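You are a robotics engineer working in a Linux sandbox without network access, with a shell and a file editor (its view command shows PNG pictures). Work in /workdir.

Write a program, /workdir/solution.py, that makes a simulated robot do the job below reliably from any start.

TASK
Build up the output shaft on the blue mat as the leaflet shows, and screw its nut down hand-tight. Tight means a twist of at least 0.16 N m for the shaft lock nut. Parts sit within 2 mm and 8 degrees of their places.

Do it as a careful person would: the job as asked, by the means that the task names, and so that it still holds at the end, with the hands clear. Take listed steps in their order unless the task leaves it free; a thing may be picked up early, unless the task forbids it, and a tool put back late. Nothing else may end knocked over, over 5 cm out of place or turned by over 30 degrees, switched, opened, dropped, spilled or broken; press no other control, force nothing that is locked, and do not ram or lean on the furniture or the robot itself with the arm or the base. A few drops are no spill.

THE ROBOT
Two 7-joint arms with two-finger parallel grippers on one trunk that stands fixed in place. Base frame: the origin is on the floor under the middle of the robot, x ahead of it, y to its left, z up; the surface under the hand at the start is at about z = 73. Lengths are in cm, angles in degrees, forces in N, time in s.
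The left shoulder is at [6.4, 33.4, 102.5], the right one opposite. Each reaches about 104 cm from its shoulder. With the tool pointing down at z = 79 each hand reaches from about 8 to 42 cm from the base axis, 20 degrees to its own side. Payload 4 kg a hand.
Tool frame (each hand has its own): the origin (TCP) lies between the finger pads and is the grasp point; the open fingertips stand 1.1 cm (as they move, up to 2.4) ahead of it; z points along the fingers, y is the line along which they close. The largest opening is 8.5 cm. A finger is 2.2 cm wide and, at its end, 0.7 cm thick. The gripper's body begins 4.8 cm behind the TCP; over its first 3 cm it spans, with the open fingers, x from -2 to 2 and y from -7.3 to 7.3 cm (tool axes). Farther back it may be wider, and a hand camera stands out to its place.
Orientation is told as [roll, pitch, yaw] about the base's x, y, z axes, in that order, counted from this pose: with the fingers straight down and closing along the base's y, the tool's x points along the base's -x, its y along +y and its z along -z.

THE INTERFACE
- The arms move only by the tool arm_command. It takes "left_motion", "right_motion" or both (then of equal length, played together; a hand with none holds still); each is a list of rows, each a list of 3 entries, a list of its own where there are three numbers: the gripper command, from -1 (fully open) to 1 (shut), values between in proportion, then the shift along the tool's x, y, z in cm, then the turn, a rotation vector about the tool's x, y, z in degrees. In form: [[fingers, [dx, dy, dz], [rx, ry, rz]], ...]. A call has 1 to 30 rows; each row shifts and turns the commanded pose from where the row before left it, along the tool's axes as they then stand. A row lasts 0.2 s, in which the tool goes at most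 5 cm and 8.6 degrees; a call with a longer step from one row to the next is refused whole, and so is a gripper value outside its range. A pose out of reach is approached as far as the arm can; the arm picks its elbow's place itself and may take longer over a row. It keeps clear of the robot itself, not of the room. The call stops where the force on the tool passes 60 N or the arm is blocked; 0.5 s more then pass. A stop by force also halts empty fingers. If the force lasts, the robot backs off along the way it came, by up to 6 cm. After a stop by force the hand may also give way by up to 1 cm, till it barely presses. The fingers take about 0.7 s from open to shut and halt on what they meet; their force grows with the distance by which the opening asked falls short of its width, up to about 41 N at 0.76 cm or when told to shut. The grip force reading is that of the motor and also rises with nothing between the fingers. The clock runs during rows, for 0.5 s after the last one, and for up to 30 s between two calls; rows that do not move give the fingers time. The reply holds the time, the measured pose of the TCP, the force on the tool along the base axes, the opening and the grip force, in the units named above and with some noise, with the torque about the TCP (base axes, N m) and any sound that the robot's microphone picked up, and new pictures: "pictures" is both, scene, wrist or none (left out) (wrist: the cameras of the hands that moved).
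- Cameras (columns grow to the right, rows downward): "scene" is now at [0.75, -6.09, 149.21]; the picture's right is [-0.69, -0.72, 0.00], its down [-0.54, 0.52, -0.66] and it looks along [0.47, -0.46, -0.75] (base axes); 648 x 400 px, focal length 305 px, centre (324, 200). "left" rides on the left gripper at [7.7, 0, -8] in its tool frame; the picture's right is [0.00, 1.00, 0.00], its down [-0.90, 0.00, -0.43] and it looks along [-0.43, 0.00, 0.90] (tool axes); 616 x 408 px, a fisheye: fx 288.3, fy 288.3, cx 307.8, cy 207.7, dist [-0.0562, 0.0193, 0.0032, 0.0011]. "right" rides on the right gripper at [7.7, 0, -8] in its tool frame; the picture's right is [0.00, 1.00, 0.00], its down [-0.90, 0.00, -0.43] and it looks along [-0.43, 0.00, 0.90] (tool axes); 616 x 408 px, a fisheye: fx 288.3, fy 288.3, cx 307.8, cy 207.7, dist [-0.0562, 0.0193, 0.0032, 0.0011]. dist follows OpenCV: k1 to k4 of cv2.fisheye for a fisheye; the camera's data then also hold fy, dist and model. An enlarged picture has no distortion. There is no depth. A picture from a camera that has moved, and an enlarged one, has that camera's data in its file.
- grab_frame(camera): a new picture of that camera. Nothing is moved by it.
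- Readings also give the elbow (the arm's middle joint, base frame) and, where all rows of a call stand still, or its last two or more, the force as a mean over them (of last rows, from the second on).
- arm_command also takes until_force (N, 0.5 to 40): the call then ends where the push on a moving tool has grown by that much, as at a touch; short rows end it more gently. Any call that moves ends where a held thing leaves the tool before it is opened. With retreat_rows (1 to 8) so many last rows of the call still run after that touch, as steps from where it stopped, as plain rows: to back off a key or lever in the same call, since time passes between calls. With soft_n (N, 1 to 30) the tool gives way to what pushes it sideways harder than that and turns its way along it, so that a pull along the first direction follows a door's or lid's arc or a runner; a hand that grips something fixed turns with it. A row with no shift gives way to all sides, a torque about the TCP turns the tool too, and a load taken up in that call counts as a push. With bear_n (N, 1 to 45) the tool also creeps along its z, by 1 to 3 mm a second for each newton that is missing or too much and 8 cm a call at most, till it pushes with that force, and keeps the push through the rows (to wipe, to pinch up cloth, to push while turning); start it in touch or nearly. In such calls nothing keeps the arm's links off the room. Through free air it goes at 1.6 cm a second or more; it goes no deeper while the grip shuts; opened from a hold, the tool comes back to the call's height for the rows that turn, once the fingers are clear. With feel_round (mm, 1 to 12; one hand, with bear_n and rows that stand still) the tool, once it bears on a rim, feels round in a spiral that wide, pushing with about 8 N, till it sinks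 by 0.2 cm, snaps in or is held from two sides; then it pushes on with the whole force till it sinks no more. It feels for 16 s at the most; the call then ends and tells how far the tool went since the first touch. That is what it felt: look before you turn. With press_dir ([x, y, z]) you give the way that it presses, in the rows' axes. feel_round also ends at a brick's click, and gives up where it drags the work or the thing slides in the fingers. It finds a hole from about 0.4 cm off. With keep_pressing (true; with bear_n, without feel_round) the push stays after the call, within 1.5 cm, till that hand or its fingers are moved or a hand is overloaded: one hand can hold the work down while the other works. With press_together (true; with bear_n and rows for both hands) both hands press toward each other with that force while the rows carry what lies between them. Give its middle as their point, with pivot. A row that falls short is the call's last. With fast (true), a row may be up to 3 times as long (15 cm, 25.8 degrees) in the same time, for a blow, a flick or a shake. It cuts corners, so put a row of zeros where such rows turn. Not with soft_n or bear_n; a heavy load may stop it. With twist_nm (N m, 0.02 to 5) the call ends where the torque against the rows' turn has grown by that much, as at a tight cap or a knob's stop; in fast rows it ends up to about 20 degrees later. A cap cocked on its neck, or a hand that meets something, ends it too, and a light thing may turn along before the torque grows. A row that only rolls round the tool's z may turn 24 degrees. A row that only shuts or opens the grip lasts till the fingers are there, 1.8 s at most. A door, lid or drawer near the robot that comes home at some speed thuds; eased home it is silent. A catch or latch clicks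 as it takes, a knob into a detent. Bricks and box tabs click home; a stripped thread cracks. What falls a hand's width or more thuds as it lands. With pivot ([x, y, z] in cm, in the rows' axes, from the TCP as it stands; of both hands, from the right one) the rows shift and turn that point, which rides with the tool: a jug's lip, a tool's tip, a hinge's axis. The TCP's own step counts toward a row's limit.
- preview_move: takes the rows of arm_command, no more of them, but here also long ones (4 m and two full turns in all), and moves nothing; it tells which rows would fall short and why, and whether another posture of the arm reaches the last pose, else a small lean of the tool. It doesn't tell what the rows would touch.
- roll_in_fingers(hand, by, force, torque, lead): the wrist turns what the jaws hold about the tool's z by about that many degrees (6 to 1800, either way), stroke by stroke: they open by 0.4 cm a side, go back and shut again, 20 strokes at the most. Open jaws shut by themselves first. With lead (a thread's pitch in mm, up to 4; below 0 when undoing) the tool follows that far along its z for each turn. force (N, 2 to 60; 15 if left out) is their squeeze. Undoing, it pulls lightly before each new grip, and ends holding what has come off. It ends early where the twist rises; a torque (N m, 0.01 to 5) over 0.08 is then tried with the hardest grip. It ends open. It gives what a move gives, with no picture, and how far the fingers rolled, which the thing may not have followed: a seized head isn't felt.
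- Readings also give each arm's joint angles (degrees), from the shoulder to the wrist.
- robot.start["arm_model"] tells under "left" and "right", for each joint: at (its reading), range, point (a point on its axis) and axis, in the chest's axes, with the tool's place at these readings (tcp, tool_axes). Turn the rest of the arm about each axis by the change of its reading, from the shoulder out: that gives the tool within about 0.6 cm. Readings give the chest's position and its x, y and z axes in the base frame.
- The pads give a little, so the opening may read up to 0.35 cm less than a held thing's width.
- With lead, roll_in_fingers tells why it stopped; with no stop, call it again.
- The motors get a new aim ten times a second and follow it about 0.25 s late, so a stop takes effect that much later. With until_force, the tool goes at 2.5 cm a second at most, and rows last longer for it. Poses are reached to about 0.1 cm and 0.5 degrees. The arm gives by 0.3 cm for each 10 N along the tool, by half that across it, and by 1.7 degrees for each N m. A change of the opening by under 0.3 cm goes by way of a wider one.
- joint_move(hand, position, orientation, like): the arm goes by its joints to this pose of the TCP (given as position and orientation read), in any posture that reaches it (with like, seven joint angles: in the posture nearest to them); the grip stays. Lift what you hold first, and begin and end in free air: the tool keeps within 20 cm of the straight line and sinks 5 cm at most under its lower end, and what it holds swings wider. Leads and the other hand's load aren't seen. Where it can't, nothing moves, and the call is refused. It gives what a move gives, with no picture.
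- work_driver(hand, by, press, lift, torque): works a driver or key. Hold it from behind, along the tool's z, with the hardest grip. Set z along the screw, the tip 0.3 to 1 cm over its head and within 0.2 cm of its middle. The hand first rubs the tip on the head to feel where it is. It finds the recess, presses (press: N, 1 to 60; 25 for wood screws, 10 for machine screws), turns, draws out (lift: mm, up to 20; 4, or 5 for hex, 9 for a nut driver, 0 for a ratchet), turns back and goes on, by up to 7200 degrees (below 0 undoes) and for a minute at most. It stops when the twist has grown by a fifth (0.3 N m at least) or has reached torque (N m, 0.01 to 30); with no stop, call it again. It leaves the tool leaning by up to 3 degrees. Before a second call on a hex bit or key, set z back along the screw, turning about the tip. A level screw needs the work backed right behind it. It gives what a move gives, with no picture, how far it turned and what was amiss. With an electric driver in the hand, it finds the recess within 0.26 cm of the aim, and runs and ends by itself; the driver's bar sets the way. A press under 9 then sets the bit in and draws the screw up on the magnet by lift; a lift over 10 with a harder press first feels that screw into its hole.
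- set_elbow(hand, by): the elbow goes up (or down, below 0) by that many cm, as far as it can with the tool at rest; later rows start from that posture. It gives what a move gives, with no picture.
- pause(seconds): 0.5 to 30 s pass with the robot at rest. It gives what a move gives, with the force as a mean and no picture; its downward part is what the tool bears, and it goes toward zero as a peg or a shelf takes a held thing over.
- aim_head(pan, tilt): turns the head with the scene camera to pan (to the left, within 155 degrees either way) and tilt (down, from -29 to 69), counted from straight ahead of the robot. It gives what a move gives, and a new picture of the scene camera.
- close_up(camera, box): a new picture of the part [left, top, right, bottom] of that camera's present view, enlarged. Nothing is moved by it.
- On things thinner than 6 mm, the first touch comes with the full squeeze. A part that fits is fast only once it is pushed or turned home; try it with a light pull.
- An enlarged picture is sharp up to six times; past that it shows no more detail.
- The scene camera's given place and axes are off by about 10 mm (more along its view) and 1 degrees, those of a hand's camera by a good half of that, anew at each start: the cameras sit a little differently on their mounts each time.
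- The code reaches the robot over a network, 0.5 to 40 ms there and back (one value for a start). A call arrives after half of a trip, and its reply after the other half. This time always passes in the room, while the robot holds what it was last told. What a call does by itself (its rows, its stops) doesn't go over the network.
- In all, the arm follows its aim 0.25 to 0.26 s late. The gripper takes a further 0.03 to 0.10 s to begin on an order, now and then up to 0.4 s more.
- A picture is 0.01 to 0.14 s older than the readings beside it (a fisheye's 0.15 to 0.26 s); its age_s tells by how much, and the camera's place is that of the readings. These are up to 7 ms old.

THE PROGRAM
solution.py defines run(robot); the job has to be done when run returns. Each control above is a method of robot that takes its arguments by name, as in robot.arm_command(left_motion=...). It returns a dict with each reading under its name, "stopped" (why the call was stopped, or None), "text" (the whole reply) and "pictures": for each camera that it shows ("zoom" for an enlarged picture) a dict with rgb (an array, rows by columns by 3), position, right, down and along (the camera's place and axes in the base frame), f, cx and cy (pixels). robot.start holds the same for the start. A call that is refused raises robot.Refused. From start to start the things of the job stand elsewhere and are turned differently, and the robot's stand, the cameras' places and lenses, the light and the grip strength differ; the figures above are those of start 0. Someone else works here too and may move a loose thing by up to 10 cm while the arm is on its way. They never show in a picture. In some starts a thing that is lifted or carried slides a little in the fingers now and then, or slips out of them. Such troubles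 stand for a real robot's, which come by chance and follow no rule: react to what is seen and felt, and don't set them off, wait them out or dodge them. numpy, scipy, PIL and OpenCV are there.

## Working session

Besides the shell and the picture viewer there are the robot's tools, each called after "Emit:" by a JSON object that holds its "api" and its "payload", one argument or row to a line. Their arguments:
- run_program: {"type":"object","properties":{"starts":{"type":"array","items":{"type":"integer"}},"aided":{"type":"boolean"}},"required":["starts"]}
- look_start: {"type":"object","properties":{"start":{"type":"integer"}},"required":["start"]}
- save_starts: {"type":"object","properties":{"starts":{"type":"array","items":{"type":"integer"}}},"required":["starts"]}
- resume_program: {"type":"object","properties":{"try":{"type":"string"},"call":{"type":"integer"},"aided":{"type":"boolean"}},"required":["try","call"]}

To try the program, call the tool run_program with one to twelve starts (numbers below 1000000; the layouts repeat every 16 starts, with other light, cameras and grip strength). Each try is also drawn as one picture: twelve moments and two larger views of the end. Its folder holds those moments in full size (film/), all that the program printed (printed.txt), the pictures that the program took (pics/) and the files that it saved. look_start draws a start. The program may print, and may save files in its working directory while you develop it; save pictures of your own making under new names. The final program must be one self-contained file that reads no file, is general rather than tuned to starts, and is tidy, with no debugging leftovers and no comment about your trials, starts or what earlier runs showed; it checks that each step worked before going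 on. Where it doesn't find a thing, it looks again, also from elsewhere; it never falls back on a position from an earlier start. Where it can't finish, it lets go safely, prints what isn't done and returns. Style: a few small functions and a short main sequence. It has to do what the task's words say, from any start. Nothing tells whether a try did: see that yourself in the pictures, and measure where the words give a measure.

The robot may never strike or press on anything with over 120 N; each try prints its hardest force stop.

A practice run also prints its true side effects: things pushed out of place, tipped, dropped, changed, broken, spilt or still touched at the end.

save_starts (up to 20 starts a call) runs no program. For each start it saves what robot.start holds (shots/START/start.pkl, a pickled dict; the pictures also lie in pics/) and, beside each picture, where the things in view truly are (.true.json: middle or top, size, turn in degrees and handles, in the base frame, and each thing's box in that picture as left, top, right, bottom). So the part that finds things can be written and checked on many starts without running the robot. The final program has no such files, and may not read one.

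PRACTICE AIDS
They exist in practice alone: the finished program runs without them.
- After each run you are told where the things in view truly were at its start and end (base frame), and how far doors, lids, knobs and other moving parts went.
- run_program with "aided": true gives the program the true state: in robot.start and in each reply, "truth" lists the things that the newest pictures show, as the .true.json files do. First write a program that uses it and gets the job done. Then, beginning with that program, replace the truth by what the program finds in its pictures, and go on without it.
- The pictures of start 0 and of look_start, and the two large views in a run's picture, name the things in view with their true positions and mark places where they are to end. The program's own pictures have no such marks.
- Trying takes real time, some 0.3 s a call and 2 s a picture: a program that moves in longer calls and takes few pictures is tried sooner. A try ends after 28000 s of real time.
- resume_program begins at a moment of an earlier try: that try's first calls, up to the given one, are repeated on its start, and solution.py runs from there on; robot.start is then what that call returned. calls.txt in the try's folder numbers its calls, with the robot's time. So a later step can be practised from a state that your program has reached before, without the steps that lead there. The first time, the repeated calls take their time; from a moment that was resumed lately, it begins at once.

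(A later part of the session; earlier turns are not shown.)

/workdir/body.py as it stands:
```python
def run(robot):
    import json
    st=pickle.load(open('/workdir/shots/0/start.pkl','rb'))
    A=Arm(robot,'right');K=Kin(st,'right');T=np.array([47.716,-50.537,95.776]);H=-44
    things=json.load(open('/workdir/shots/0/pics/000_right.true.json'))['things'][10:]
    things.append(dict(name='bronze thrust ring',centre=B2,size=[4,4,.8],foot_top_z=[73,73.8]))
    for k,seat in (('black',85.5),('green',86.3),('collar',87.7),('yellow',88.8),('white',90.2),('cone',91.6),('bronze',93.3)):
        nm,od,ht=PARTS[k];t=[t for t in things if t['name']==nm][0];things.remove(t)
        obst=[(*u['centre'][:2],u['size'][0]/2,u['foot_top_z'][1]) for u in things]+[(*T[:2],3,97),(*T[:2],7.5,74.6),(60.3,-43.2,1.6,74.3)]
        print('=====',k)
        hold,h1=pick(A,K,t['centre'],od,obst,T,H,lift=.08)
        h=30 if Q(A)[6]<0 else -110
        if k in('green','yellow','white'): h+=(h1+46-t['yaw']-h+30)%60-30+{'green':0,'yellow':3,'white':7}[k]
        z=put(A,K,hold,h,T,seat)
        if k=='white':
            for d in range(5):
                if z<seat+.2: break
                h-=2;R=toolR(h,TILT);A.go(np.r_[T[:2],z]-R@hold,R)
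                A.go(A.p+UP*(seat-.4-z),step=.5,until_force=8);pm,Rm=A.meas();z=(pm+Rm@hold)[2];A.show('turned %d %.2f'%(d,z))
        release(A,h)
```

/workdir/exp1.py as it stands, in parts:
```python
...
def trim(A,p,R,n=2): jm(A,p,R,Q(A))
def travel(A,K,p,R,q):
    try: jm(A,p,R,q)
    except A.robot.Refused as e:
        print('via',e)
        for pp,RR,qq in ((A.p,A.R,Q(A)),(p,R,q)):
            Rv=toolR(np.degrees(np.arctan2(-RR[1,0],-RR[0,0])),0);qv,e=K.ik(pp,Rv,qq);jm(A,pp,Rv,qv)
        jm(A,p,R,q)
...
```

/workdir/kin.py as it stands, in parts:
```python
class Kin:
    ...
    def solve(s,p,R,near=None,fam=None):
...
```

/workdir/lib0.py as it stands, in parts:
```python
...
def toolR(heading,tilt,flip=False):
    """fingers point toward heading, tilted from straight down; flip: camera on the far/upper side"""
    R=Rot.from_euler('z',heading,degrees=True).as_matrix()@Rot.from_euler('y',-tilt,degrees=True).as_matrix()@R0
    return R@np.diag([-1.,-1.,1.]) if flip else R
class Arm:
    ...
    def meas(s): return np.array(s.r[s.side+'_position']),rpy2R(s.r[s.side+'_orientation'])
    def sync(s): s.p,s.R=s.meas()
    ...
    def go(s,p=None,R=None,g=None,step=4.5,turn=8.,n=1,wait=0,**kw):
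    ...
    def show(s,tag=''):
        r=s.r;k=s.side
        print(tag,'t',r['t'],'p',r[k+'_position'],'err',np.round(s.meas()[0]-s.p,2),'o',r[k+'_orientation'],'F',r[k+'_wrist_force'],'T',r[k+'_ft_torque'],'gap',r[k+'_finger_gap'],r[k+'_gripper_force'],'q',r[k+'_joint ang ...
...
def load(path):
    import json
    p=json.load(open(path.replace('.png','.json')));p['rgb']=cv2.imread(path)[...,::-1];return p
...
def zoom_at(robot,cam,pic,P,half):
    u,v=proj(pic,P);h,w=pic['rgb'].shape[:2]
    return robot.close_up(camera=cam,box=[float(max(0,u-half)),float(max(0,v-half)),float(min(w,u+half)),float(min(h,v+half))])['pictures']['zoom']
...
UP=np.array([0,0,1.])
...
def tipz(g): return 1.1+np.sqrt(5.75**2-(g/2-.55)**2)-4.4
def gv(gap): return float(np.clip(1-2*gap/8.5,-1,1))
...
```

```bash
cd /workdir; ls runs; ls runs/011_start0; tail -20 runs/011_start0/calls.txt; cat t_ba.py; cat t_o.py; cat mont.py
```

```text
002_start0
003_start0
004_start0
005_start0
006_start0
007_start0
008_start0
009_start0
010_start0
011_start0
calls.txt
film
film.png
pics
printed.txt
solution.py
204 320.9 s arm_command
205 321.6 s joint_move
206 323.2 s arm_command
207 324.0 s joint_move
208 325.7 s arm_command
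209 326.6 s arm_command
210 326.6 s close_up
211 328.3 s arm_command
212 330.1 s joint_move
213 331.1 s arm_command
214 331.8 s joint_move
215 331.8 s close_up
216 333.7 s arm_command
217 337.2 s arm_command
218 341.1 s arm_command
219 341.1 s close_up
220 342.6 s arm_command
221 343.6 s arm_command
222 343.6 s close_up
223 345.0 s arm_command
from lib0 import *
import glob,sys,time
from scipy.optimize import least_squares
np.set_printoptions(suppress=True,precision=3,linewidth=200)
kind=sys.argv[1];off=float(sys.argv[2])
pics=[load(f) for f in sorted(glob.glob(f'runs/005_start0/pics/*{kind}.png')) if '000_' not in f]
sift=cv2.SIFT_create(enable_precise_upscale=True,nfeatures=0,nOctaveLayers=3,contrastThreshold=.04,edgeThreshold=10,sigma=1.6)
for p in pics: p['cx']-=off;p['cy']-=off
def axes(p): return np.array([p['right'],p['down'],p['along']]).T
F=[sift.detectAndCompute(cv2.cvtColor(np.ascontiguousarray(p['rgb']),cv2.COLOR_RGB2GRAY),None) for p in pics]
def match(da,db):
    m=cv2.BFMatcher().knnMatch(da,db,k=2);return np.array([(a.queryIdx,a.trainIdx) for a,b in m if a.distance<.7*b.distance]).reshape(-1,2)
def mid(pa,da,pb,db):
    n=np.cross(da,db);n2=(n*n).sum(1);w=pb-pa
    ta=(np.cross(w,db)*n).sum(1)/n2;tb=(np.cross(w,da)*n).sum(1)/n2
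    return (pa+ta[:,None]*da+pb+tb[:,None]*db)/2,(w*n).sum(1)/np.sqrt(n2)
P=[]
for i in range(len(pics)):
  for j in range(i):
    m=match(F[i][1],F[j][1])
    if len(m)<5: continue
    a=ray(pics[i],[F[i][0][k].pt for k in m[:,0]]);b=ray(pics[j],[F[j][0][k].pt for k in m[:,1]])
    X,e=mid(np.array(pics[i]['position']),a,np.array(pics[j]['position']),b)
    P.append(X[(abs(e)<1)&(X[:,2]>75)&(X[:,2]<105)&(np.hypot(X[:,0]-60,X[:,1]+63)<25)])
P=np.vstack(P);k=np.ones(len(P),bool)
for _ in range(8):
    c=P[k].mean(0);n=np.linalg.svd(P[k]-c,full_matrices=False)[2][2];d=(P-c)@n;k=abs(d)<2.5*np.median(abs(d))*1.5
n*=np.sign(n[2]);print(len(P),c,n,d[k].std())
ex=np.cross(UP,n);ex/=np.linalg.norm(ex);ey=np.cross(n,ex)
res=0.05
g=np.stack(np.meshgrid(np.arange(-25,25,res),np.arange(20,-18,-res)),-1);G=c+g[...,:1]*ex+g[...,1:]*ey
R=[];ims=[]
for p in pics:
    uv=proj(p,G).astype(np.float32);im=cv2.remap(cv2.cvtColor(np.ascontiguousarray(p['rgb']),cv2.COLOR_RGB2GRAY),uv[...,0],uv[...,1],cv2.INTER_CUBIC);ims.append(im)
    kp,de=sift.detectAndCompute(im,None);xy=np.array([k.pt for k in kp]);X=c+(-25+xy[:,:1]*res)*ex+(20-xy[:,1:]*res)*ey
    d=X-p['position'];R.append((X,d/np.linalg.norm(d,axis=1,keepdims=True)@axes(p),de))
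from mont import mont;mont(ims[:6],3,'v/a.png',.6)
I=[];J=[];DA=[];DB=[]
for i in range(len(pics)):
  for j in range(i):
    m=match(R[i][2],R[j][2]);m=m[np.linalg.norm(R[i][0][m[:,0]]-R[j][0][m[:,1]],axis=1)<2.5]
    I+=[i]*len(m);J+=[j]*len(m);DA.append(R[i][1][m[:,0]]);DB.append(R[j][1][m[:,1]])
sel=slice(None,None,3);I=np.array(I);J=np.array(J);DA=np.vstack(DA);DB=np.vstack(DB);I,J,DA,DB=I[sel],J[sel],DA[sel],DB[sel];print(len(I))
AX=np.array([axes(p) for p in pics]);PS=np.array([p['position'] for p in pics])
def resid(x):
    Rc=Rot.from_rotvec(x[3:6]/57.3).as_matrix();A=AX@Rc;O=PS+AX@x[:3]
    if len(x)>10: O=O+x[10:].reshape(-1,6)[:,:3];A=Rot.from_rotvec(x[10:].reshape(-1,6)[:,3:]/57.3).as_matrix()@A
    nn=n+x[6]*ex+x[7]*ey;cc=c+x[8]*n
    def hit(K,D):
        d=np.einsum('nij,nj->ni',A[K],D*[1,1,1+x[9]]);return O[K]+d*(((cc-O[K])@nn)/(d@nn))[:,None]
    e=hit(I,DA)-hit(J,DB)
    sc=30/np.linalg.norm(hit(I,DA)-O[I],axis=1)
    return np.r_[(e@ex)*sc,(e@ey)*sc,x[9]*W,x[10:]*1.0]
for W in (1e4,0):
    s=least_squares(resid,np.zeros(10),loss='soft_l1',f_scale=.03);s=least_squares(resid,s.x,loss='cauchy',f_scale=.03);print(s.x,np.median(abs(s.fun)))
W=1e4
s=least_squares(resid,np.r_[s.x,np.zeros(6*len(pics))],loss='cauchy',f_scale=.03);print(s.x[:10],np.median(abs(s.fun)));print(s.x[10:].reshape(-1,6))
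from lib0 import *
import glob,json
from mont import mont
Z=[fix(load(f)) for f in sorted(glob.glob('runs/010_start0/pics/*zoom.png'))]
th=json.load(open('shots/0/pics/000_right.true.json'))['things'];th.append(dict(name='nut',centre=[60.3,-43.2,73.6],foot_top_z=[73,74.2],yaw=0))
seen=set();ims=[];k=0
for t in th:
    if t['name'] in seen or (t['name']=='brass synchro ring' and t['centre'][0]>60): continue
    seen.add(t['name']);im=ortho(Z[k],t['centre'],t['foot_top_z'][1],3.2,1/60);k+=1
    cv2.putText(im,t['name'][:14]+' %d'%t['yaw'],(3,14),0,.5,(255,255,255),1)
    for i in range(-6,7): cv2.line(im,(192+30*i,374),(192+30*i,384),(255,255,255),1)
    ims.append(im)
mont(ims,5,'v/a.png')
import sys,cv2,numpy as np
def mont(ims,cols,out=None,scale=1):
    ims=[cv2.imread(i) if isinstance(i,str) else i for i in ims]
    if scale!=1: ims=[cv2.resize(i,None,fx=scale,fy=scale,interpolation=cv2.INTER_AREA if scale<1 else cv2.INTER_CUBIC) for i in ims]
    h=max(i.shape[0] for i in ims);w=max(i.shape[1] for i in ims)
    rows=(len(ims)+cols-1)//cols
    M=np.zeros((rows*h,cols*w,3),np.uint8)
    for k,i in enumerate(ims):
        if i.ndim==2: i=np.dstack([i]*3)
        M[k//cols*h:k//cols*h+i.shape[0],k%cols*w:k%cols*w+i.shape[1]]=i
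    if out: cv2.imwrite(out,M)
    return M
if __name__=='__main__':
    mont(sys.argv[4:],int(sys.argv[2]),sys.argv[1],float(sys.argv[3]))
```

```bash
cd /workdir; sed -i 's/centre=B2/centre=[17.4,-70.0,73.4]/' body.py; cat lib0.py kin.py exp1.py body.py > solution.py; cat shots/0/pics/000_right.true.json | head -c 1500
```

```text
{"time_s": 0.0, "things": [{"name": "shaft bearing cone", "centre": [61.8, -34.3, 73.8], "size": [4.3, 4.3, 1.7], "yaw": 142.0, "tilt": 0, "foot_top_z": [73.0, 74.7], "box": [378, 230, 403, 253]}, {"name": "bronze thrust ring", "centre": [28.0, -70.6, 73.4], "size": [4.0, 4.0, 0.8], "yaw": -176.0, "tilt": 0, "foot_top_z": [73.0, 73.8], "box": [165, 40, 194, 69]}, {"name": "needle cage", "centre": [60.3, -19.9, 74.1], "size": [2.7, 2.7, 2.2], "yaw": 5.0, "tilt": 0, "foot_top_z": [73.0, 75.2], "box": [451, 225, 467, 244]}, {"name": "red-marked gear", "centre": [53.6, -39.2, 74.1], "size": [6.0, 6.0, 2.2], "yaw": 154.0, "tilt": 0, "foot_top_z": [73.0, 75.2], "box": [353, 184, 389, 218]}, {"name": "brass synchro ring", "centre": [25.9, -59.8, 73.4], "size": [4.9, 4.9, 0.8], "yaw": -11.0, "tilt": 0, "foot_top_z": [73.0, 73.8], "box": [226, 17, 262, 50]}, {"name": "dark synchro hub", "centre": [53.4, -25.3, 73.8], "size": [4.2, 4.2, 1.6], "yaw": 172.0, "tilt": 0, "foot_top_z": [73.0, 74.6], "box": [431, 189, 454, 214]}, {"name": "grooved shift sleeve", "centre": [36.8, -57.5, 73.8], "size": [5.8, 5.8, 1.6], "yaw": 128.0, "tilt": 0, "foot_top_z": [73.0, 74.6], "box": [238, 80, 279, 120]}, {"name": "needle cage", "centre": [40.4, -74.4, 74.1], "size": [2.7, 2.7, 2.2], "yaw": -164.0, "tilt": 0, "foot_top_z": [73.0, 75.2], "box": [152, 119, 173, 139]}, {"name": "brass synchro ring", "centre": [72.4, -32.8, 73.4], "size": [4.9, 4.9, 0.8], "yaw": -133.0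, "tilt": 0, "foot_top_z": [73.0, 7
```

Emit:
{"api": "resume_program", "payload": {
  "try": "runs/011_start0",
  "call": 223,
  "aided": true
}}

```text
start 0: the program ran to its end; ended at 585 s after 143 calls; force stops 0; side effects: none; picture: runs/012_start0/film.png
truly, at the start (base frame, cm): shaft bearing cone middle [61.8, -34.3, 73.8], turned 142.0 degrees; bronze thrust ring middle [28.0, -70.6, 73.4], turned -176.0 degrees; needle cage middle [60.3, -19.9, 74.1], turned 5.0 degrees; red-marked gear middle [53.6, -39.2, 74.1], turned 154.0 degrees; brass synchro ring middle [25.9, -59.8, 73.4], turned -11.0 degrees; dark synchro hub middle [53.4, -25.3, 73.8], turned 172.0 degrees; grooved shift sleeve middle [36.8, -57.5, 73.8], turned 128.0 degrees; needle cage middle [40.4, -74.4, 74.1], turned -164.0 degrees; brass synchro ring middle [72.4, -32.8, 73.4], turned -133.0 degrees; blue-marked gear middle [36.1, -44.7, 74.1], turned 10.0 degrees; wide black distance ring middle [66.8, -40.1, 73.4], turned 47.0 degrees; green-marked gear middle [29.2, -50.3, 73.7], turned -45.0 degrees; bright distance collar middle [34.3, -65.8, 73.5], turned 123.0 degrees; yellow-marked gear middle [44.9, -33.7, 73.7], turned -40.0 degrees; white-marked gear middle [65.9, -25.8, 73.7], turned 36.0 degrees; shaft bearing cone middle [42.9, -65.4, 73.8], turned 77.0 degrees
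truly, at the end (base frame, cm): shaft bearing cone middle [47.8, -50.5, 77.8], turned 96.0 degrees; bronze thrust ring middle [47.8, -50.5, 79.1], turned -147.0 degrees; red-marked gear middle [47.7, -50.5, 80.6], turned 163.0 degrees; brass synchro ring middle [47.8, -50.5, 81.3], turned -14.0 degrees; dark synchro hub middle [47.7, -50.6, 82.5], turned 165.0 degrees; grooved shift sleeve middle [47.7, -50.6, 82.5], turned 127.0 degrees; needle cage middle [47.8, -50.5, 84.4], turned -136.0 degrees; brass synchro ring middle [47.8, -50.5, 83.7], turned -170.0 degrees; blue-marked gear middle [47.8, -50.5, 84.4], turned 4.0 degrees; wide black distance ring middle [47.8, -50.5, 85.9], turned -4.0 degrees; green-marked gear middle [47.8, -50.5, 87.0], turned -14.0 degrees; bright distance collar middle [47.7, -50.6, 88.3], turned 137.0 degrees; yellow-marked gear middle [47.8, -50.5, 89.5], turned -75.0 degrees; white-marked gear middle [47.8, -50.6, 90.9], turned -14.0 degrees; shaft bearing cone middle [47.7, -50.6, 92.5], turned 91.0 degrees; bronze thrust ring middle [47.8, -50.5, 93.7], turned -35.0 degrees
-170.0), ('blue-marked gear', [47.8, -50.5, 84.4], 0, 4.0), ('wide black distance ring', [47.8, -50.5, 85.9], 0, -4.0), ('green-marked gear', [47.8, -50.5, 87.0], 0, -14.0), ('bright distance collar', [47.7, -50.6, 88.3], 0, 137.0), ('yellow-marked gear', [47.8, -50.5, 89.5], 0, -75.0), ('white-marked gear', [47.8, -50.6, 90.9], 0, -14.0), ('shaft bearing cone', [47.7, -50.6, 92.5], 0, 91.0)]
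===== bronze
pick heading -164 clear 8.8 score 35.0 [-30.  24.  21.  94.  30.  84.  58.]
down t 566.7 p [18.06, -69.8, 75.51] err [-0.01  0.01  0.01] o [0.2, -42.0, -164.2] F [0.9, -0.1, -0.1] T [-0.04, 0.03, 0.01] gap 5.17 0.0 q [-31.9, 53.9, 18.5, 107.1, 30.3, 46.3, 35.7]
shut t 568.6 p [18.07, -69.8, 75.52] err [-0.    0.01  0.02] o [0.1, -42.1, -164.1] F [-0.4, -0.5, 0.6] T [0.06, 0.01, 0.02] gap 3.88 40.8 q [-31.9, 53.9, 18.5, 107.0, 30.3, 46.4, 35.7]
lifted t 571.5 p [18.18, -69.81, 103.86] err [ 0.11 -0.   -0.14] o [0.2, -42.0, -164.2] F [0.6, 0.2, -0.7] T [0.01, 0.0, 0.02] gap 3.88 40.7 q [-30.7, 23.7, 19.3, 94.2, 30.3, 83.7, 56.7]
 ring at [-0.0, -0.08, 93.31] t 579.8 p [47.95, -49.96, 95.83] err [ 0.   -0.08  0.31] o [0.0, -42.1, -110.0] F [-2.2, -1.8, 5.4] T [-0.09, 0.05, -0.02] gap 3.88 40.7 q [13.0, 34.6, 16.0, 92.1, 32.1, 72.5, 56.5]
STOP stopped in row 4 (right hand): the force on the tool changed by as much as was asked; the commanded pose now lies on the row's line, as far along as the tool got
 ring at [-0.0, -0.08, 93.31] t 581.2 p [47.95, -49.96, 95.83] err [0. 0. 0.] o [0.0, -42.2, -110.2] F [-1.4, -1.7, 0.3] T [-0.03, 0.02, -0.04] gap 3.88 40.9 q [13.0, 34.7, 16.0, 92.0, 32.1, 72.6, 56.4]
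truth [('shaft bearing cone', [47.8, -50.5, 77.8], 0, 96.0), ('bronze thrust ring', [47.8, -50.5, 79.1], 0, -147.0), ('needle cage', [47.7, -50.5, 80.6], 0, -33.0), ('red-marked gear', [47.7, -50.5, 80.6], 0, 163.0), ('brass synchro ring', [47.8, -50.5, 81.3], 0, -14.0), ('dark synchro hub', [47.7, -50.6, 82.5], 0, 165.0), ('grooved shift sleeve', [47.7, -50.6, 82.5], 0, 127.0), ('needle cage', [47.8, -50.5, 84.4], 0, -136.0), ('brass synchro ring', [47.8, -50.5, 83.7], 0, -170.0), ('blue-marked gear', [47.8, -50.5, 84.4], 0, 4.0), ('wide black distance ring', [47.8, -50.5, 85.9], 0, -4.0), ('green-marked gear', [47.8, -50.5, 87.0], 0, -14.0), ('bright distance collar', [47.7, -50.6, 88.3], 0, 137.0), ('yellow-marked gear', [47.8, -50.5, 89.5], 0, -75.0), ('white-marked gear', [47.8, -50.6, 90.9], 0, -14.0), ('shaft bearing cone', [47.7, -50.6, 92.5], 0, 91.0)]
```

```bash
cd /workdir; cut -c1-260 runs/012_start0/printed.txt | grep -v '^truth'; ls runs/012_start0/pics | head -80
```

```text
===== black
pick heading -59 clear 1.9 score 35.0 [22. 31. 15. 81. 37. 58. 94.]
down t 359.4 p [66.46, -39.44, 75.47] err [ 0.04  0.03 -0.06] o [-0.1, -42.0, -58.9] F [-0.3, -0.2, 0.3] T [-0.04, 0.0, -0.01] gap 4.83 0.0 q [27.3, 58.6, 24.1, 93.6, 49.2, 26.8, 60.9]
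shut t 361.3 p [66.45, -39.43, 75.47] err [ 0.03  0.04 -0.06] o [-0.1, -42.0, -58.8] F [-0.2, 0.3, -0.4] T [0.03, 0.03, 0.0] gap 3.45 41.2 q [27.3, 58.6, 24.1, 93.6, 49.2, 26.9, 60.9]
lifted t 364.1 p [66.56, -39.3, 103.96] err [ 0.14  0.17 -0.04] o [-0.1, -41.9, -58.9] F [0.0, 0.4, -0.5] T [-0.03, -0.01, -0.01] gap 3.45 40.5 q [19.7, 31.4, 11.6, 80.2, 39.1, 59.1, 92.7]
 ring at [-0.01, 0.01, 92.92] t 370.2 p [48.01, -49.83, 95.39] err [-0.01  0.01 -0.14] o [-0.1, -42.0, -109.7] F [-0.2, 0.5, 0.3] T [-0.01, -0.01, -0.01] gap 3.45 40.6 q [13.5, 35.0, 16.6, 92.4, 31.8, 71.8, 56.6]
 ring at [0.03, 0.03, 88.01] t 372.7 p [48.05, -49.81, 90.48] err [ 0.03  0.03 -0.13] o [-0.2, -42.0, -109.7] F [-1.3, -0.8, -0.5] T [0.02, 0.0, -0.01] gap 3.45 40.7 q [13.3, 39.5, 16.3, 95.1, 32.1, 65.9, 52.6]
STOP stopped in row 16 (right hand): the force on the tool changed by as much as was asked; the commanded pose now lies on the row's line, as far along as the tool got
 ring at [0.03, 0.01, 85.54] t 376.6 p [48.05, -49.83, 88.01] err [0. 0. 0.] o [-0.1, -42.0, -109.7] F [-0.6, -0.2, 1.7] T [-0.02, 0.03, -0.01] gap 3.45 40.4 q [13.2, 41.9, 16.1, 96.2, 32.4, 62.9, 50.5]
===== green
pick heading -134 clear 4.4 score 35.0 [ 11.  15.  18. 106.  28.  87.  45.]
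down t 388.8 p [29.7, -49.9, 75.37] err [ 0.1  -0.02  0.  ] o [-0.1, -41.9, -134.1] F [-0.6, 0.7, -0.6] T [0.02, -0.02, 0.03] gap 6.29 0.0 q [7.5, 51.1, 15.1, 119.4, 29.5, 42.8, 23.4]
shut t 390.5 p [29.59, -49.85, 75.37] err [-0.01  0.03  0.  ] o [0.0, -41.9, -134.2] F [-0.3, 0.6, -0.2] T [-0.01, -0.02, -0.02] gap 5.07 40.1 q [7.6, 51.0, 15.2, 119.6, 29.5, 42.7, 23.2]
lifted t 393.1 p [29.51, -49.91, 104.1] err [-0.09 -0.03  0.1 ] o [-0.1, -41.9, -134.1] F [0.9, -0.6, -2.3] T [-0.01, 0.01, 0.0] gap 5.07 40.0 q [8.1, 15.0, 14.4, 105.9, 28.4, 88.0, 44.2]
 ring at [0.06, 0.04, 92.97] t 398.6 p [47.87, -49.9, 95.34] err [ 0.05  0.05 -0.1 ] o [0.3, -42.1, -103.3] F [1.7, -1.3, -1.1] T [-0.02, -0.02, 0.0] gap 5.07 40.3 q [14.5, 32.2, 15.7, 97.8, 35.8, 66.6, 57.4]
 ring at [0.06, 0.02, 88.98] t 400.9 p [47.88, -49.93, 91.35] err [0.06 0.02 0.08] o [0.0, -42.0, -103.0] F [2.0, -1.5, -0.5] T [0.0, -0.02, -0.01] gap 5.07 40.1 q [14.2, 36.0, 15.6, 100.0, 36.4, 61.7, 54.0]
STOP stopped in row 17 (right hand): the force on the tool changed by as much as was asked; the commanded pose now lies on the row's line, as far along as the tool got
 ring at [0.07, 0.04, 86.35] t 404.8 p [47.89, -49.91, 88.72] err [0. 0. 0.] o [-0.1, -42.0, -102.9] F [0.5, -0.6, 1.7] T [-0.04, -0.02, -0.02] gap 5.07 41.1 q [14.1, 38.8, 15.6, 101.2, 36.9, 58.6, 51.6]
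===== collar
pick heading 16 clear 2.1 score 35.0 [-97.  19. -23. 102. -38.  66. -72.]
down t 424.9 p [33.56, -66.01, 75.68] err [0.01 0.01 0.08] o [-0.1, -42.1, 16.0] F [0.0, 0.5, 0.2] T [0.0, 0.03, 0.0] gap 3.91 0.1 q [-96.7, 54.4, -25.3, 116.2, -52.9, 27.4, -33.1]
shut t 426.9 p [33.55, -66.01, 75.68] err [0.   0.01 0.08] o [-0.1, -42.1, 16.0] F [-0.6, -0.6, 0.1] T [-0.02, 0.04, 0.02] gap 2.63 41.0 q [-96.7, 54.4, -25.3, 116.2, -52.9, 27.4, -33.1]
lifted t 430.3 p [33.41, -65.97, 103.93] err [-0.14  0.05 -0.07] o [-0.1, -42.1, 16.0] F [0.1, -0.1, -0.8] T [0.02, 0.02, 0.03] gap 2.63 40.6 q [-93.9, 18.2, -19.1, 102.9, -39.8, 67.1, -70.0]
 ring at [0.09, -0.03, 92.98] t 436.1 p [47.14, -50.96, 95.66] err [ 0.09 -0.04 -0.09] o [0.2, -42.0, 30.0] F [-0.5, -0.4, -0.3] T [0.01, -0.03, -0.01] gap 2.63 40.8 q [-64.7, 22.7, -18.1, 115.3, -50.9, 46.4, -64.1]
 ring at [0.02, -0.01, 90.35] t 437.8 p [47.06, -50.95, 93.03] err [ 0.01 -0.03  0.06] o [0.2, -42.2, 30.0] F [1.8, 1.6, 0.5] T [0.05, -0.04, 0.01] gap 2.63 41.0 q [-65.2, 26.0, -18.7, 117.3, -53.6, 42.8, -58.9]
STOP stopped in row 17 (right hand): the force on the tool changed by as much as was asked; the commanded pose now lies on the row's line, as far along as the tool got
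 ring at [0.02, -0.02, 87.7] t 441.7 p [47.07, -50.95, 90.38] err [0. 0. 0.] o [0.2, -42.1, 30.0] F [0.7, 0.4, 1.2] T [0.0, -0.05, -0.01] gap 2.63 40.3 q [-65.4, 29.5, -19.4, 118.9, -56.6, 39.1, -53.8]
===== yellow
pick heading -104 clear 7.5 score 35.0 [38. 28. 21. 87. 25. 90. 54.]
down t 458.8 p [45.07, -33.09, 75.49] err [ 0.02 -0.01  0.06] o [0.0, -42.2, -104.1] F [0.1, -0.4, -0.5] T [0.0, 0.0, 0.0] gap 5.79 0.1 q [34.8, 55.9, 16.4, 98.9, 23.6, 55.7, 35.2]
shut t 460.7 p [45.06, -33.08, 75.48] err [ 0.01 -0.    0.05] o [-0.1, -42.2, -104.0] F [0.4, 0.0, 1.3] T [-0.01, -0.01, -0.02] gap 4.57 40.5 q [34.8, 55.9, 16.4, 98.9, 23.6, 55.7, 35.2]
lifted t 464.3 p [44.86, -33.18, 104.02] err [-0.19 -0.1   0.02] o [0.1, -42.1, -104.0] F [0.5, 0.2, -1.7] T [-0.01, 0.03, -0.02] gap 4.57 40.5 q [35.0, 27.8, 16.3, 86.9, 26.8, 91.2, 51.8]
STOP stopped in row 7 (right hand): the force on the tool changed by as much as was asked; the commanded pose now lies on the row's line, as far along as the tool got
 ring at [0.07, 0.04, 93.64] t 470.4 p [48.23, -50.05, 96.12] err [0. 0. 0.] o [0.2, -42.0, -135.2] F [0.1, 0.9, -0.6] T [0.01, 0.01, -0.02] gap 4.57 39.8 q [8.7, 44.0, 21.5, 73.9, 18.7, 89.8, 50.9]
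   FEEL stopped in row 3 (right hand): it sank and bears again, or is held from two sides; the commanded pose is now the measured one ['stopped in row 3 (right hand): it sank and bears again, or is held from two sides; the commanded pose is now the measured on
 felt [0.06, 0.0, 88.8] t 482.7 p [48.25, -50.1, 91.28] err [0. 0. 0.] o [0.1, -42.3, -137.9] F [-0.4, -0.3, 0.1] T [0.0, 0.0, -0.01] gap 4.57 40.8 q [7.5, 48.5, 20.6, 74.9, 17.1, 86.4, 47.1]
===== white
pick heading -74 clear 9 score 35.0 [35. 45. 19. 55. 28. 86. 82.]
down t 495.1 p [65.71, -25.2, 75.54] err [-0.   -0.06  0.05] o [0.3, -42.2, -74.2] F [0.3, -0.3, 0.2] T [0.01, 0.01, 0.01] gap 5.31 0.0 q [35.7, 65.5, 17.7, 69.7, 30.0, 58.4, 60.2]
shut t 496.8 p [65.72, -25.22, 75.54] err [ 0.01 -0.08  0.05] o [0.1, -42.0, -74.1] F [1.0, 0.9, 0.3] T [-0.01, -0.02, -0.01] gap 4.02 39.8 q [35.5, 65.5, 17.6, 69.7, 29.9, 58.5, 60.4]
lifted t 499.8 p [65.67, -24.94, 104.07] err [-0.04  0.2   0.07] o [0.1, -42.0, -74.1] F [0.4, -0.1, -0.9] T [0.01, 0.06, 0.0] gap 4.02 40.2 q [33.8, 45.2, 15.6, 54.8, 30.7, 86.8, 80.4]
STOP stopped in row 7 (right hand): the force on the tool changed by as much as was asked; the commanded pose now lies on the row's line, as far along as the tool got
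 ring at [0.03, -0.05, 93.62] t 505.4 p [48.01, -50.04, 96.16] err [0. 0. 0.] o [0.0, -42.0, -117.0] F [0.1, 0.1, -1.8] T [0.0, -0.01, 0.0] gap 3.97 38.3 q [12.0, 37.0, 17.4, 86.9, 28.3, 77.6, 55.5]
   FEEL stopped in row 3 (right hand): it sank and bears again, or is held from two sides; the commanded pose is now the measured one ['stopped in row 3 (right hand): it sank and bears again, or is held from two sides; the commanded pose is now the measured on
 felt [0.06, -0.04, 90.13] t 517.4 p [48.06, -50.04, 92.67] err [0. 0. 0.] o [0.3, -42.0, -120.3] F [-0.6, -0.5, -0.2] T [-0.02, -0.03, -0.04] gap 3.97 38.0 q [11.1, 40.8, 17.1, 87.0, 27.0, 75.4, 51.7]
===== cone
pick heading 16 clear 2.8 score 35.0 [-84.  22. -24.  99. -39.  59. -81.]
down t 535.9 p [42.33, -65.6, 75.46] err [ 0.07 -0.02 -0.01] o [0.1, -41.8, 15.9] F [-0.1, 0.3, 0.1] T [0.01, 0.0, 0.0] gap 5.48 0.0 q [-86.9, 56.7, -29.5, 111.5, -55.4, 21.4, -40.7]
shut t 537.8 p [42.32, -65.59, 75.47] err [ 0.06 -0.01  0.  ] o [0.1, -41.8, 15.9] F [-0.4, 0.4, 0.3] T [-0.03, -0.02, 0.0] gap 4.26 41.3 q [-86.9, 56.7, -29.5, 111.6, -55.4, 21.3, -40.7]
lifted t 540.6 p [42.19, -65.5, 104.01] err [-0.07  0.08  0.01] o [0.1, -41.8, 15.9] F [-0.1, 0.0, -1.0] T [-0.03, 0.02, -0.01] gap 4.26 40.8 q [-80.6, 20.7, -18.4, 98.7, -40.8, 60.3, -79.8]
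 ring at [-0.03, -0.02, 92.99] t 547.1 p [47.15, -50.88, 95.46] err [-0.04 -0.02  0.02] o [-0.1, -42.1, 29.9] F [-0.8, 0.6, -1.6] T [-0.01, 0.04, 0.01] gap 4.26 40.3 q [-67.4, 23.2, -21.9, 115.8, -50.1, 44.4, -64.7]
STOP stopped in row 10 (right hand): the force on the tool changed by as much as was asked; the commanded pose now lies on the row's line, as far along as the tool got
 ring at [-0.01, 0.0, 91.62] t 549.7 p [47.18, -50.86, 94.09] err [0. 0. 0.] o [0.0, -42.1, 29.9] F [0.5, 0.2, 0.2] T [0.04, 0.05, 0.01] gap 4.26 40.7 q [-67.3, 24.9, -22.0, 116.7, -51.3, 42.5, -62.3]
===== bronze
pick heading -164 clear 8.8 score 35.0 [-30.  24.  21.  94.  30.  84.  58.]
down t 566.7 p [18.06, -69.8, 75.51] err [-0.01  0.01  0.01] o [0.2, -42.0, -164.2] F [0.9, -0.1, -0.1] T [-0.04, 0.03, 0.01] gap 5.17 0.0 q [-31.9, 53.9, 18.5, 107.1, 30.3, 46.3, 35.7]
shut t 568.6 p [18.07, -69.8, 75.52] err [-0.    0.01  0.02] o [0.1, -42.1, -164.1] F [-0.4, -0.5, 0.6] T [0.06, 0.01, 0.02] gap 3.88 40.8 q [-31.9, 53.9, 18.5, 107.0, 30.3, 46.4, 35.7]
lifted t 571.5 p [18.18, -69.81, 103.86] err [ 0.11 -0.   -0.14] o [0.2, -42.0, -164.2] F [0.6, 0.2, -0.7] T [0.01, 0.0, 0.02] gap 3.88 40.7 q [-30.7, 23.7, 19.3, 94.2, 30.3, 83.7, 56.7]
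 ring at [-0.0, -0.08, 93.31] t 579.8 p [47.95, -49.96, 95.83] err [ 0.   -0.08  0.31] o [0.0, -42.1, -110.0] F [-2.2, -1.8, 5.4] T [-0.09, 0.05, -0.02] gap 3.88 40.7 q [13.0, 34.6, 16.0, 92.1, 32.1, 72.5, 56.5]
STOP stopped in row 4 (right hand): the force on the tool changed by as much as was asked; the commanded pose now lies on the row's line, as far along as the tool got
 ring at [-0.0, -0.08, 93.31] t 581.2 p [47.95, -49.96, 95.83] err [0. 0. 0.] o [0.0, -42.2, -110.2] F [-1.4, -1.7, 0.3] T [-0.03, 0.02, -0.04] gap 3.88 40.9 q [13.0, 34.7, 16.0, 92.0, 32.1, 72.6, 56.4]
271_zoom.json
271_zoom.png
277_zoom.json
277_zoom.png
281_zoom.json
281_zoom.png
284_zoom.json
284_zoom.png
294_zoom.json
294_zoom.png
299_zoom.json
299_zoom.png
303_zoom.json
303_zoom.png
307_zoom.json
307_zoom.png
316_zoom.json
316_zoom.png
322_zoom.json
322_zoom.png
326_zoom.json
326_zoom.png
329_zoom.json
329_zoom.png
339_zoom.json
339_zoom.png
344_zoom.json
344_zoom.png
348_zoom.json
348_zoom.png
351_zoom.json
351_zoom.png
360_zoom.json
360_zoom.png
365_zoom.json
365_zoom.png
369_zoom.json
369_zoom.png
372_zoom.json
372_zoom.png
381_zoom.json
381_zoom.png
387_zoom.json
387_zoom.png
390_zoom.json
390_zoom.png
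393_zoom.json
393_zoom.png
402_zoom.json
402_zoom.png
408_zoom.json
408_zoom.png
411_zoom.json
411_zoom.png
414_zoom.json
414_zoom.png
```

View /workdir/runs/012_start0/film.png

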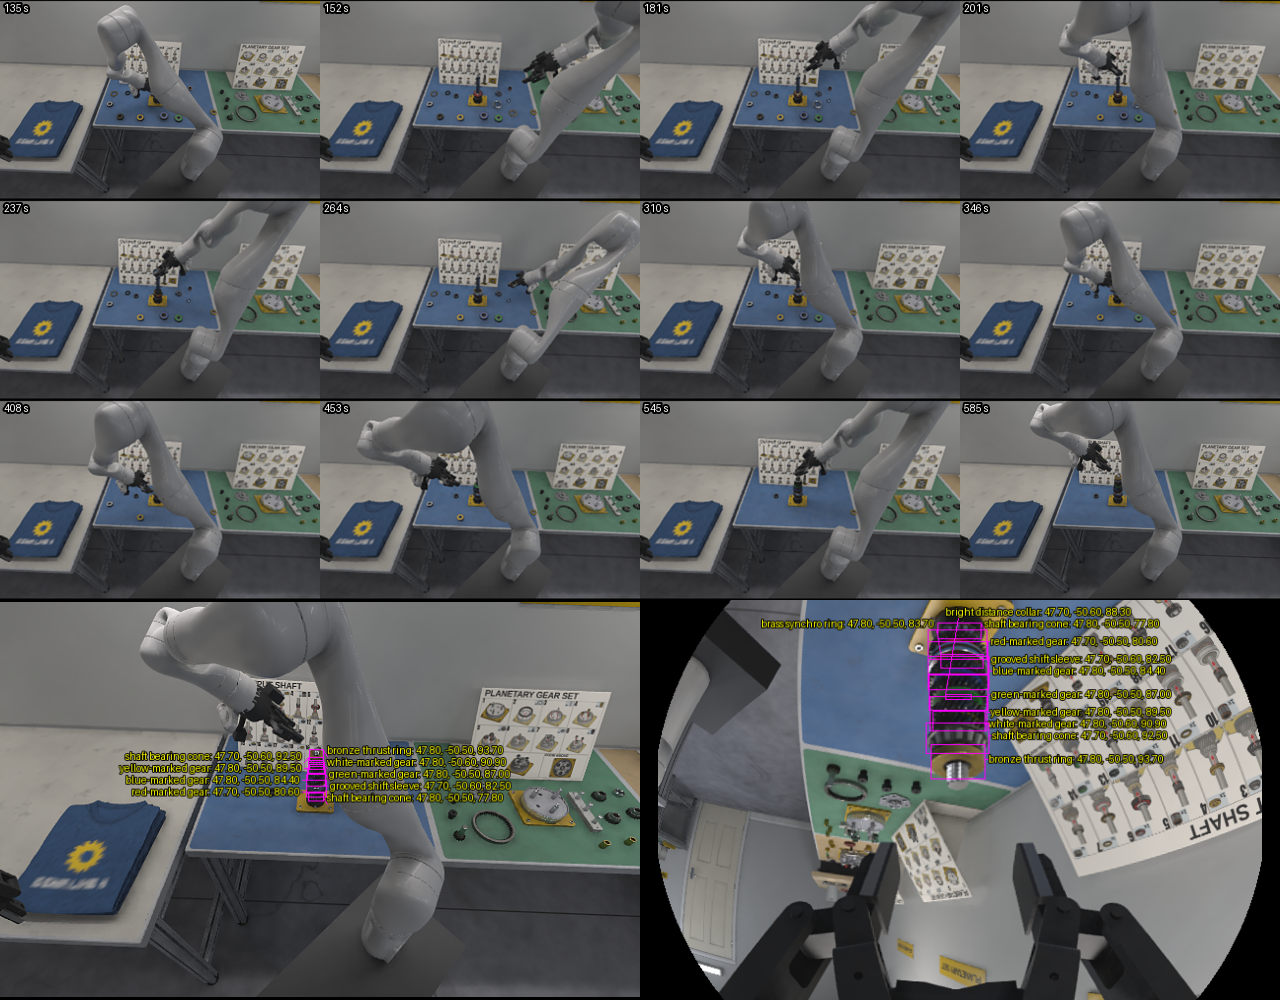

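```bash
cd /workdir; tail -3 runs/012_start0/calls.txt; cat > body.py <<'E'
def txt(A): print('   TXT',A.r['stopped'],[l for l in A.r['text'].split('\n') if ': [' not in l and not l.startswith(('t:','left_','right_'))])
def run(robot):
    st=pickle.load(open('/workdir/shots/0/start.pkl','rb'))
    A=Arm(robot,'right');K=Kin(st,'right');T=np.array([47.716,-50.537,95.776]);H=-44
    c=np.array([60.5,-42.5,74.2]);h=-100
    R=toolR(h,0);p=np.r_[c[:2],104];q=K.solve(p,R,fam=1);travel(A,K,p,R,q)
    A.go(g=-1.,wait=3)
    for z in (88,82):
        A.go(np.r_[c[:2],z]);robot.pause(seconds=.5)
        pic=robot.grab_frame(camera='right')['pictures']['right'];zoom_at(robot,'right',pic,c,51)
    A.show('nut')
E
cat lib0.py kin.py exp1.py body.py > solution.py
```

```text
364 583.6 s arm_command
365 583.6 s close_up
366 584.6 s arm_command
```

Emit:
{"api": "resume_program", "payload": {
  "try": "runs/012_start0",
  "call": 366,
  "aided": true
}}

```text
start 0: the program ran to its end; ended at 594 s after 10 calls; force stops 0; side effects: none; picture: runs/013_start0/film.png
truly, at the start (base frame, cm): shaft bearing cone middle [61.8, -34.3, 73.8], turned 142.0 degrees; bronze thrust ring middle [28.0, -70.6, 73.4], turned -176.0 degrees; needle cage middle [60.3, -19.9, 74.1], turned 5.0 degrees; red-marked gear middle [53.6, -39.2, 74.1], turned 154.0 degrees; brass synchro ring middle [25.9, -59.8, 73.4], turned -11.0 degrees; dark synchro hub middle [53.4, -25.3, 73.8], turned 172.0 degrees; grooved shift sleeve middle [36.8, -57.5, 73.8], turned 128.0 degrees; needle cage middle [40.4, -74.4, 74.1], turned -164.0 degrees; brass synchro ring middle [72.4, -32.8, 73.4], turned -133.0 degrees; blue-marked gear middle [36.1, -44.7, 74.1], turned 10.0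 degrees; wide black distance ring middle [66.8, -40.1, 73.4], turned 47.0 degrees; green-marked gear middle [29.2, -50.3, 73.7], turned -45.0 degrees; bright distance collar middle [34.3, -65.8, 73.5], turned 123.0 degrees; yellow-marked gear middle [44.9, -33.7, 73.7], turned -40.0 degrees; white-marked gear middle [65.9, -25.8, 73.7], turned 36.0 degrees; shaft bearing cone middle [42.9, -65.4, 73.8], turned 77.0 degrees
truly, at the end (base frame, cm): shaft bearing cone middle [47.8, -50.5, 77.8], turned 96.0 degrees; red-marked gear middle [47.7, -50.5, 80.6], turned 163.0 degrees; brass synchro ring middle [47.8, -50.5, 81.3], turned -14.0 degrees; grooved shift sleeve middle [47.7, -50.6, 82.5], turned 127.0 degrees; brass synchro ring middle [47.8, -50.5, 83.7], turned -170.0 degrees; blue-marked gear middle [47.8, -50.5, 84.4], turned 4.0 degrees; wide black distance ring middle [47.8, -50.5, 85.9], turned -4.0 degrees; green-marked gear middle [47.8, -50.5, 87.0], turned -14.0 degrees; bright distance collar middle [47.7, -50.5, 88.3], turned 137.0 degrees; yellow-marked gear middle [47.8, -50.5, 89.5], turned -73.0 degrees; white-marked gear middle [47.8, -50.5, 90.9], turned -14.0 degrees; shaft bearing cone middle [47.7, -50.6, 92.5], turned 91.0 degrees; bronze thrust ring middle [47.8, -50.5, 93.7], turned -36.0 degrees; shaft lock nut middle [60.5, -42.6, 73.6], turned -41.0 degrees; output shaft leaflet middle [69.7, -62.5, 86.3], turned -138.0 degrees
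nut t 592.8 p [60.41, -42.68, 81.96] err [-0.09 -0.18 -0.04] o [0.0, 0.2, -99.8] F [0.5, -0.7, -0.3] T [0.0, 0.0, 0.01] gap 8.51 0.2 q [-15.0, 46.3, -8.3, 80.9, 7.2, 53.3, 85.0]
```

```bash
cd /workdir; tail -3 runs/013_start0/calls.txt; cat > body.py <<'E'
def txt(A): print('   TXT',A.r['stopped'],[l for l in A.r['text'].split('\n') if ': [' not in l and not l.startswith(('t:','left_','right_'))])
def tr(A):
    A.r=A.robot.grab_frame(camera='right') | {k:v for k,v in A.r.items() if k not in('pictures','truth')}
    print('   truth',[t for t in A.r.get('truth',[]) if 'nut' in t['name']])
def run(robot):
    st=pickle.load(open('/workdir/shots/0/start.pkl','rb'))
    A=Arm(robot,'right');K=Kin(st,'right');T=np.array([47.716,-50.537,95.776]);H=-44
    c=np.array([60.5,-42.58,74.2]);h=-101
    R=toolR(h,0);p=np.r_[c[:2],73+.25+tipz(3)]
    A.go(p+UP*3,R,g=gv(4.2));trim(A,p+UP*3,R);A.go(p+UP*.3,step=1,until_force=8);trim(A,p,R);A.go(g=1.,wait=4);A.show('shut')
    hold=A.meas()[0][2]-73
    A.go(np.r_[c[:2],104]);A.show('up');tr(A)
    p=np.r_[T[:2],T[2]+.5+hold];q=K.solve(p,R,fam=1);travel(A,K,p+UP*3,R,q);trim(A,p,R)
    robot.close_up(camera='right',box=[228,200,388,360])
    A.go(p-UP*2.5,step=.2,until_force=5);A.show('touch %.2f'%(A.meas()[0][2]-hold));txt(A);tr(A)
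    robot.close_up(camera='right',box=[228,200,388,360])
    for k in range(1):
        A.r=robot.roll_in_fingers(hand='right',by=720,force=15,torque=.2,lead=1.5);A.sync();A.show('rolled %.2f'%(A.meas()[0][2]-hold));txt(A);tr(A)
        robot.close_up(camera='right',box=[228,200,388,360])
E
cat lib0.py kin.py exp1.py body.py > solution.py; python3 mont.py v/a.png 2 1 runs/013_start0/pics/*zoom.png
```

```text
374 593.8 s pause
375 593.8 s grab_frame
376 593.9 s close_up
```

View /workdir/v/a.png

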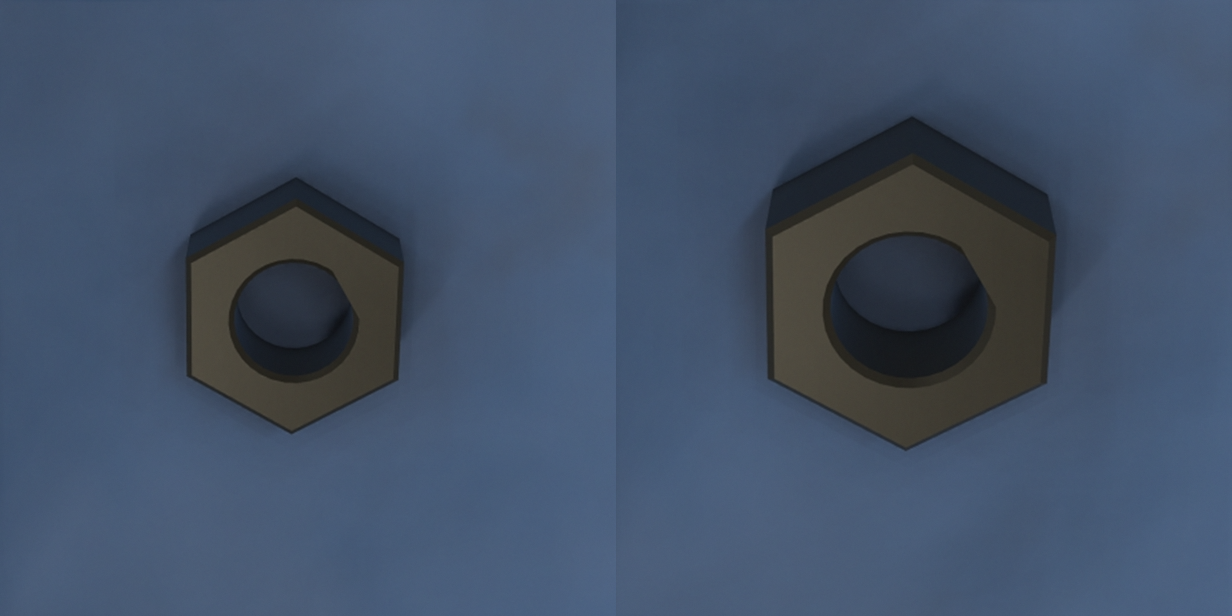

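Emit:
{"api": "resume_program", "payload": {
  "try": "runs/013_start0",
  "call": 376,
  "aided": true
}}

```text
start 0: the program ran to its end; ended at 659 s after 16 calls; force stops 0; side effects: none; picture: runs/014_start0/film.png
truly, at the start (base frame, cm): shaft bearing cone middle [61.8, -34.3, 73.8], turned 142.0 degrees; bronze thrust ring middle [28.0, -70.6, 73.4], turned -176.0 degrees; needle cage middle [60.3, -19.9, 74.1], turned 5.0 degrees; red-marked gear middle [53.6, -39.2, 74.1], turned 154.0 degrees; brass synchro ring middle [25.9, -59.8, 73.4], turned -11.0 degrees; dark synchro hub middle [53.4, -25.3, 73.8], turned 172.0 degrees; grooved shift sleeve middle [36.8, -57.5, 73.8], turned 128.0 degrees; needle cage middle [40.4, -74.4, 74.1], turned -164.0 degrees; brass synchro ring middle [72.4, -32.8, 73.4], turned -133.0 degrees; blue-marked gear middle [36.1, -44.7, 74.1], turned 10.0 degrees; wide black distance ring middle [66.8, -40.1, 73.4], turned 47.0 degrees; green-marked gear middle [29.2, -50.3, 73.7], turned -45.0 degrees; bright distance collar middle [34.3, -65.8, 73.5], turned 123.0 degrees; yellow-marked gear middle [44.9, -33.7, 73.7], turned -40.0 degrees; white-marked gear middle [65.9, -25.8, 73.7], turned 36.0 degrees; shaft bearing cone middle [42.9, -65.4, 73.8], turned 77.0 degrees
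truly, at the end (base frame, cm): shaft bearing cone middle [47.8, -50.5, 77.8], turned 96.0 degrees; red-marked gear middle [47.7, -50.5, 80.6], turned 163.0 degrees; brass synchro ring middle [47.8, -50.5, 81.3], turned -14.0 degrees; grooved shift sleeve middle [47.7, -50.6, 82.5], turned 127.0 degrees; brass synchro ring middle [47.8, -50.5, 83.7], turned -170.0 degrees; blue-marked gear middle [47.8, -50.5, 84.4], turned 4.0 degrees; wide black distance ring middle [47.8, -50.5, 85.9], turned -4.0 degrees; green-marked gear middle [47.8, -50.5, 87.0], turned -14.0 degrees; bright distance collar middle [47.7, -50.5, 88.3], turned 137.0 degrees; yellow-marked gear middle [47.8, -50.5, 89.5], turned -73.0 degrees; white-marked gear middle [47.8, -50.5, 90.9], turned -14.0 degrees; shaft bearing cone middle [47.7, -50.6, 92.5], turned 91.0 degrees; bronze thrust ring middle [47.8, -50.5, 93.7], turned -36.0 degrees; shaft lock nut middle [47.7, -50.5, 95.5], turned -41.0 degrees; output shaft leaflet middle [69.7, -62.5, 86.3], turned -138.0 degrees
shut t 599.9 p [60.49, -42.61, 75.65] err [-0.01 -0.03  0.03] o [0.0, -0.1, -101.2] F [-0.3, 0.5, 0.8] T [-0.02, 0.0, -0.01] gap 3.01 40.2 q [-14.2, 51.9, -7.3, 82.8, 8.1, 45.8, 82.8]
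up t 602.6 p [60.59, -42.65, 104.01] err [ 0.09 -0.07  0.01] o [0.0, -0.1, -101.2] F [0.0, -0.3, 0.4] T [0.0, 0.02, 0.02] gap 3.01 40.8 q [-15.0, 35.5, -10.1, 58.5, 5.9, 86.5, 85.1]
   truth [{'name': 'shaft lock nut', 'centre': [60.6, -42.6, 102.0], 'size': [3.5, 3.0, 1.3], 'yaw': -41.0, 'tilt': 0, 'foot_top_z': [101.4, 102.7]}]
STOP stopped in row 9 (right hand): the force on the tool changed by as much as was asked; the commanded pose now lies on the row's line, as far along as the tool got
touch 95.15 t 608.5 p [47.75, -50.66, 97.8] err [0. 0. 0.] o [0.0, -0.1, -100.8] F [-0.6, -0.4, 1.4] T [0.0, 0.03, 0.0] gap 3.01 40.7 q [-32.2, 23.8, -13.4, 90.0, 5.9, 66.9, 96.8]
   TXT stopped in row 9 (right hand): the force on the tool changed by as much as was asked; the commanded pose now lies on the row's line, as far along as the tool got ["stopped in row 9 (right hand): the force on the tool changed by as much as was asked; the commanded pose now lies on the row's line, as far along as the tool got"]
   truth [{'name': 'shaft lock nut', 'centre': [47.7, -50.5, 95.8], 'size': [3.5, 3.0, 1.3], 'yaw': -41.0, 'tilt': 0, 'foot_top_z': [95.1, 96.4]}]
rolled 94.95 t 658.7 p [47.76, -50.53, 97.6] err [0. 0. 0.] o [0.1, -0.1, 79.0] F [0.8, -0.4, -0.3] T [-0.02, 0.0, -0.01] gap 4.55 0.1 q [-0.1, 25.1, 33.7, 91.4, -14.7, 68.2, -64.1]
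   TXT None ['fingers rolled: 720.0', 'strokes: 5']
   truth [{'name': 'shaft lock nut', 'centre': [47.7, -50.5, 95.5], 'size': [3.5, 3.0, 1.3], 'yaw': -41.0, 'tilt': 0, 'foot_top_z': [94.8, 96.1]}]
```

```bash
cd /workdir; tail -1 runs/014_start0/calls.txt; python3 - <<'E'
s=open('body.py').read()
i=s.index("    c=np.array([60.5")
s=s[:i]+'''    hold=2.65
    for k in range(3):
        A.r=robot.roll_in_fingers(hand='right',by=1440,force=15,torque=.2,lead=1.5);A.sync();A.show('rolled %.2f'%(A.meas()[0][2]-hold));txt(A);print(A.r['text']);tr(A)
        robot.close_up(camera='right',box=[228,200,388,360])
'''
open('body.py','w').write(s)
E
cat lib0.py kin.py exp1.py body.py > solution.py; python3 mont.py v/a.png 3 .7 runs/014_start0/pics/*zoom.png
```

```text
392 658.7 s close_up
```

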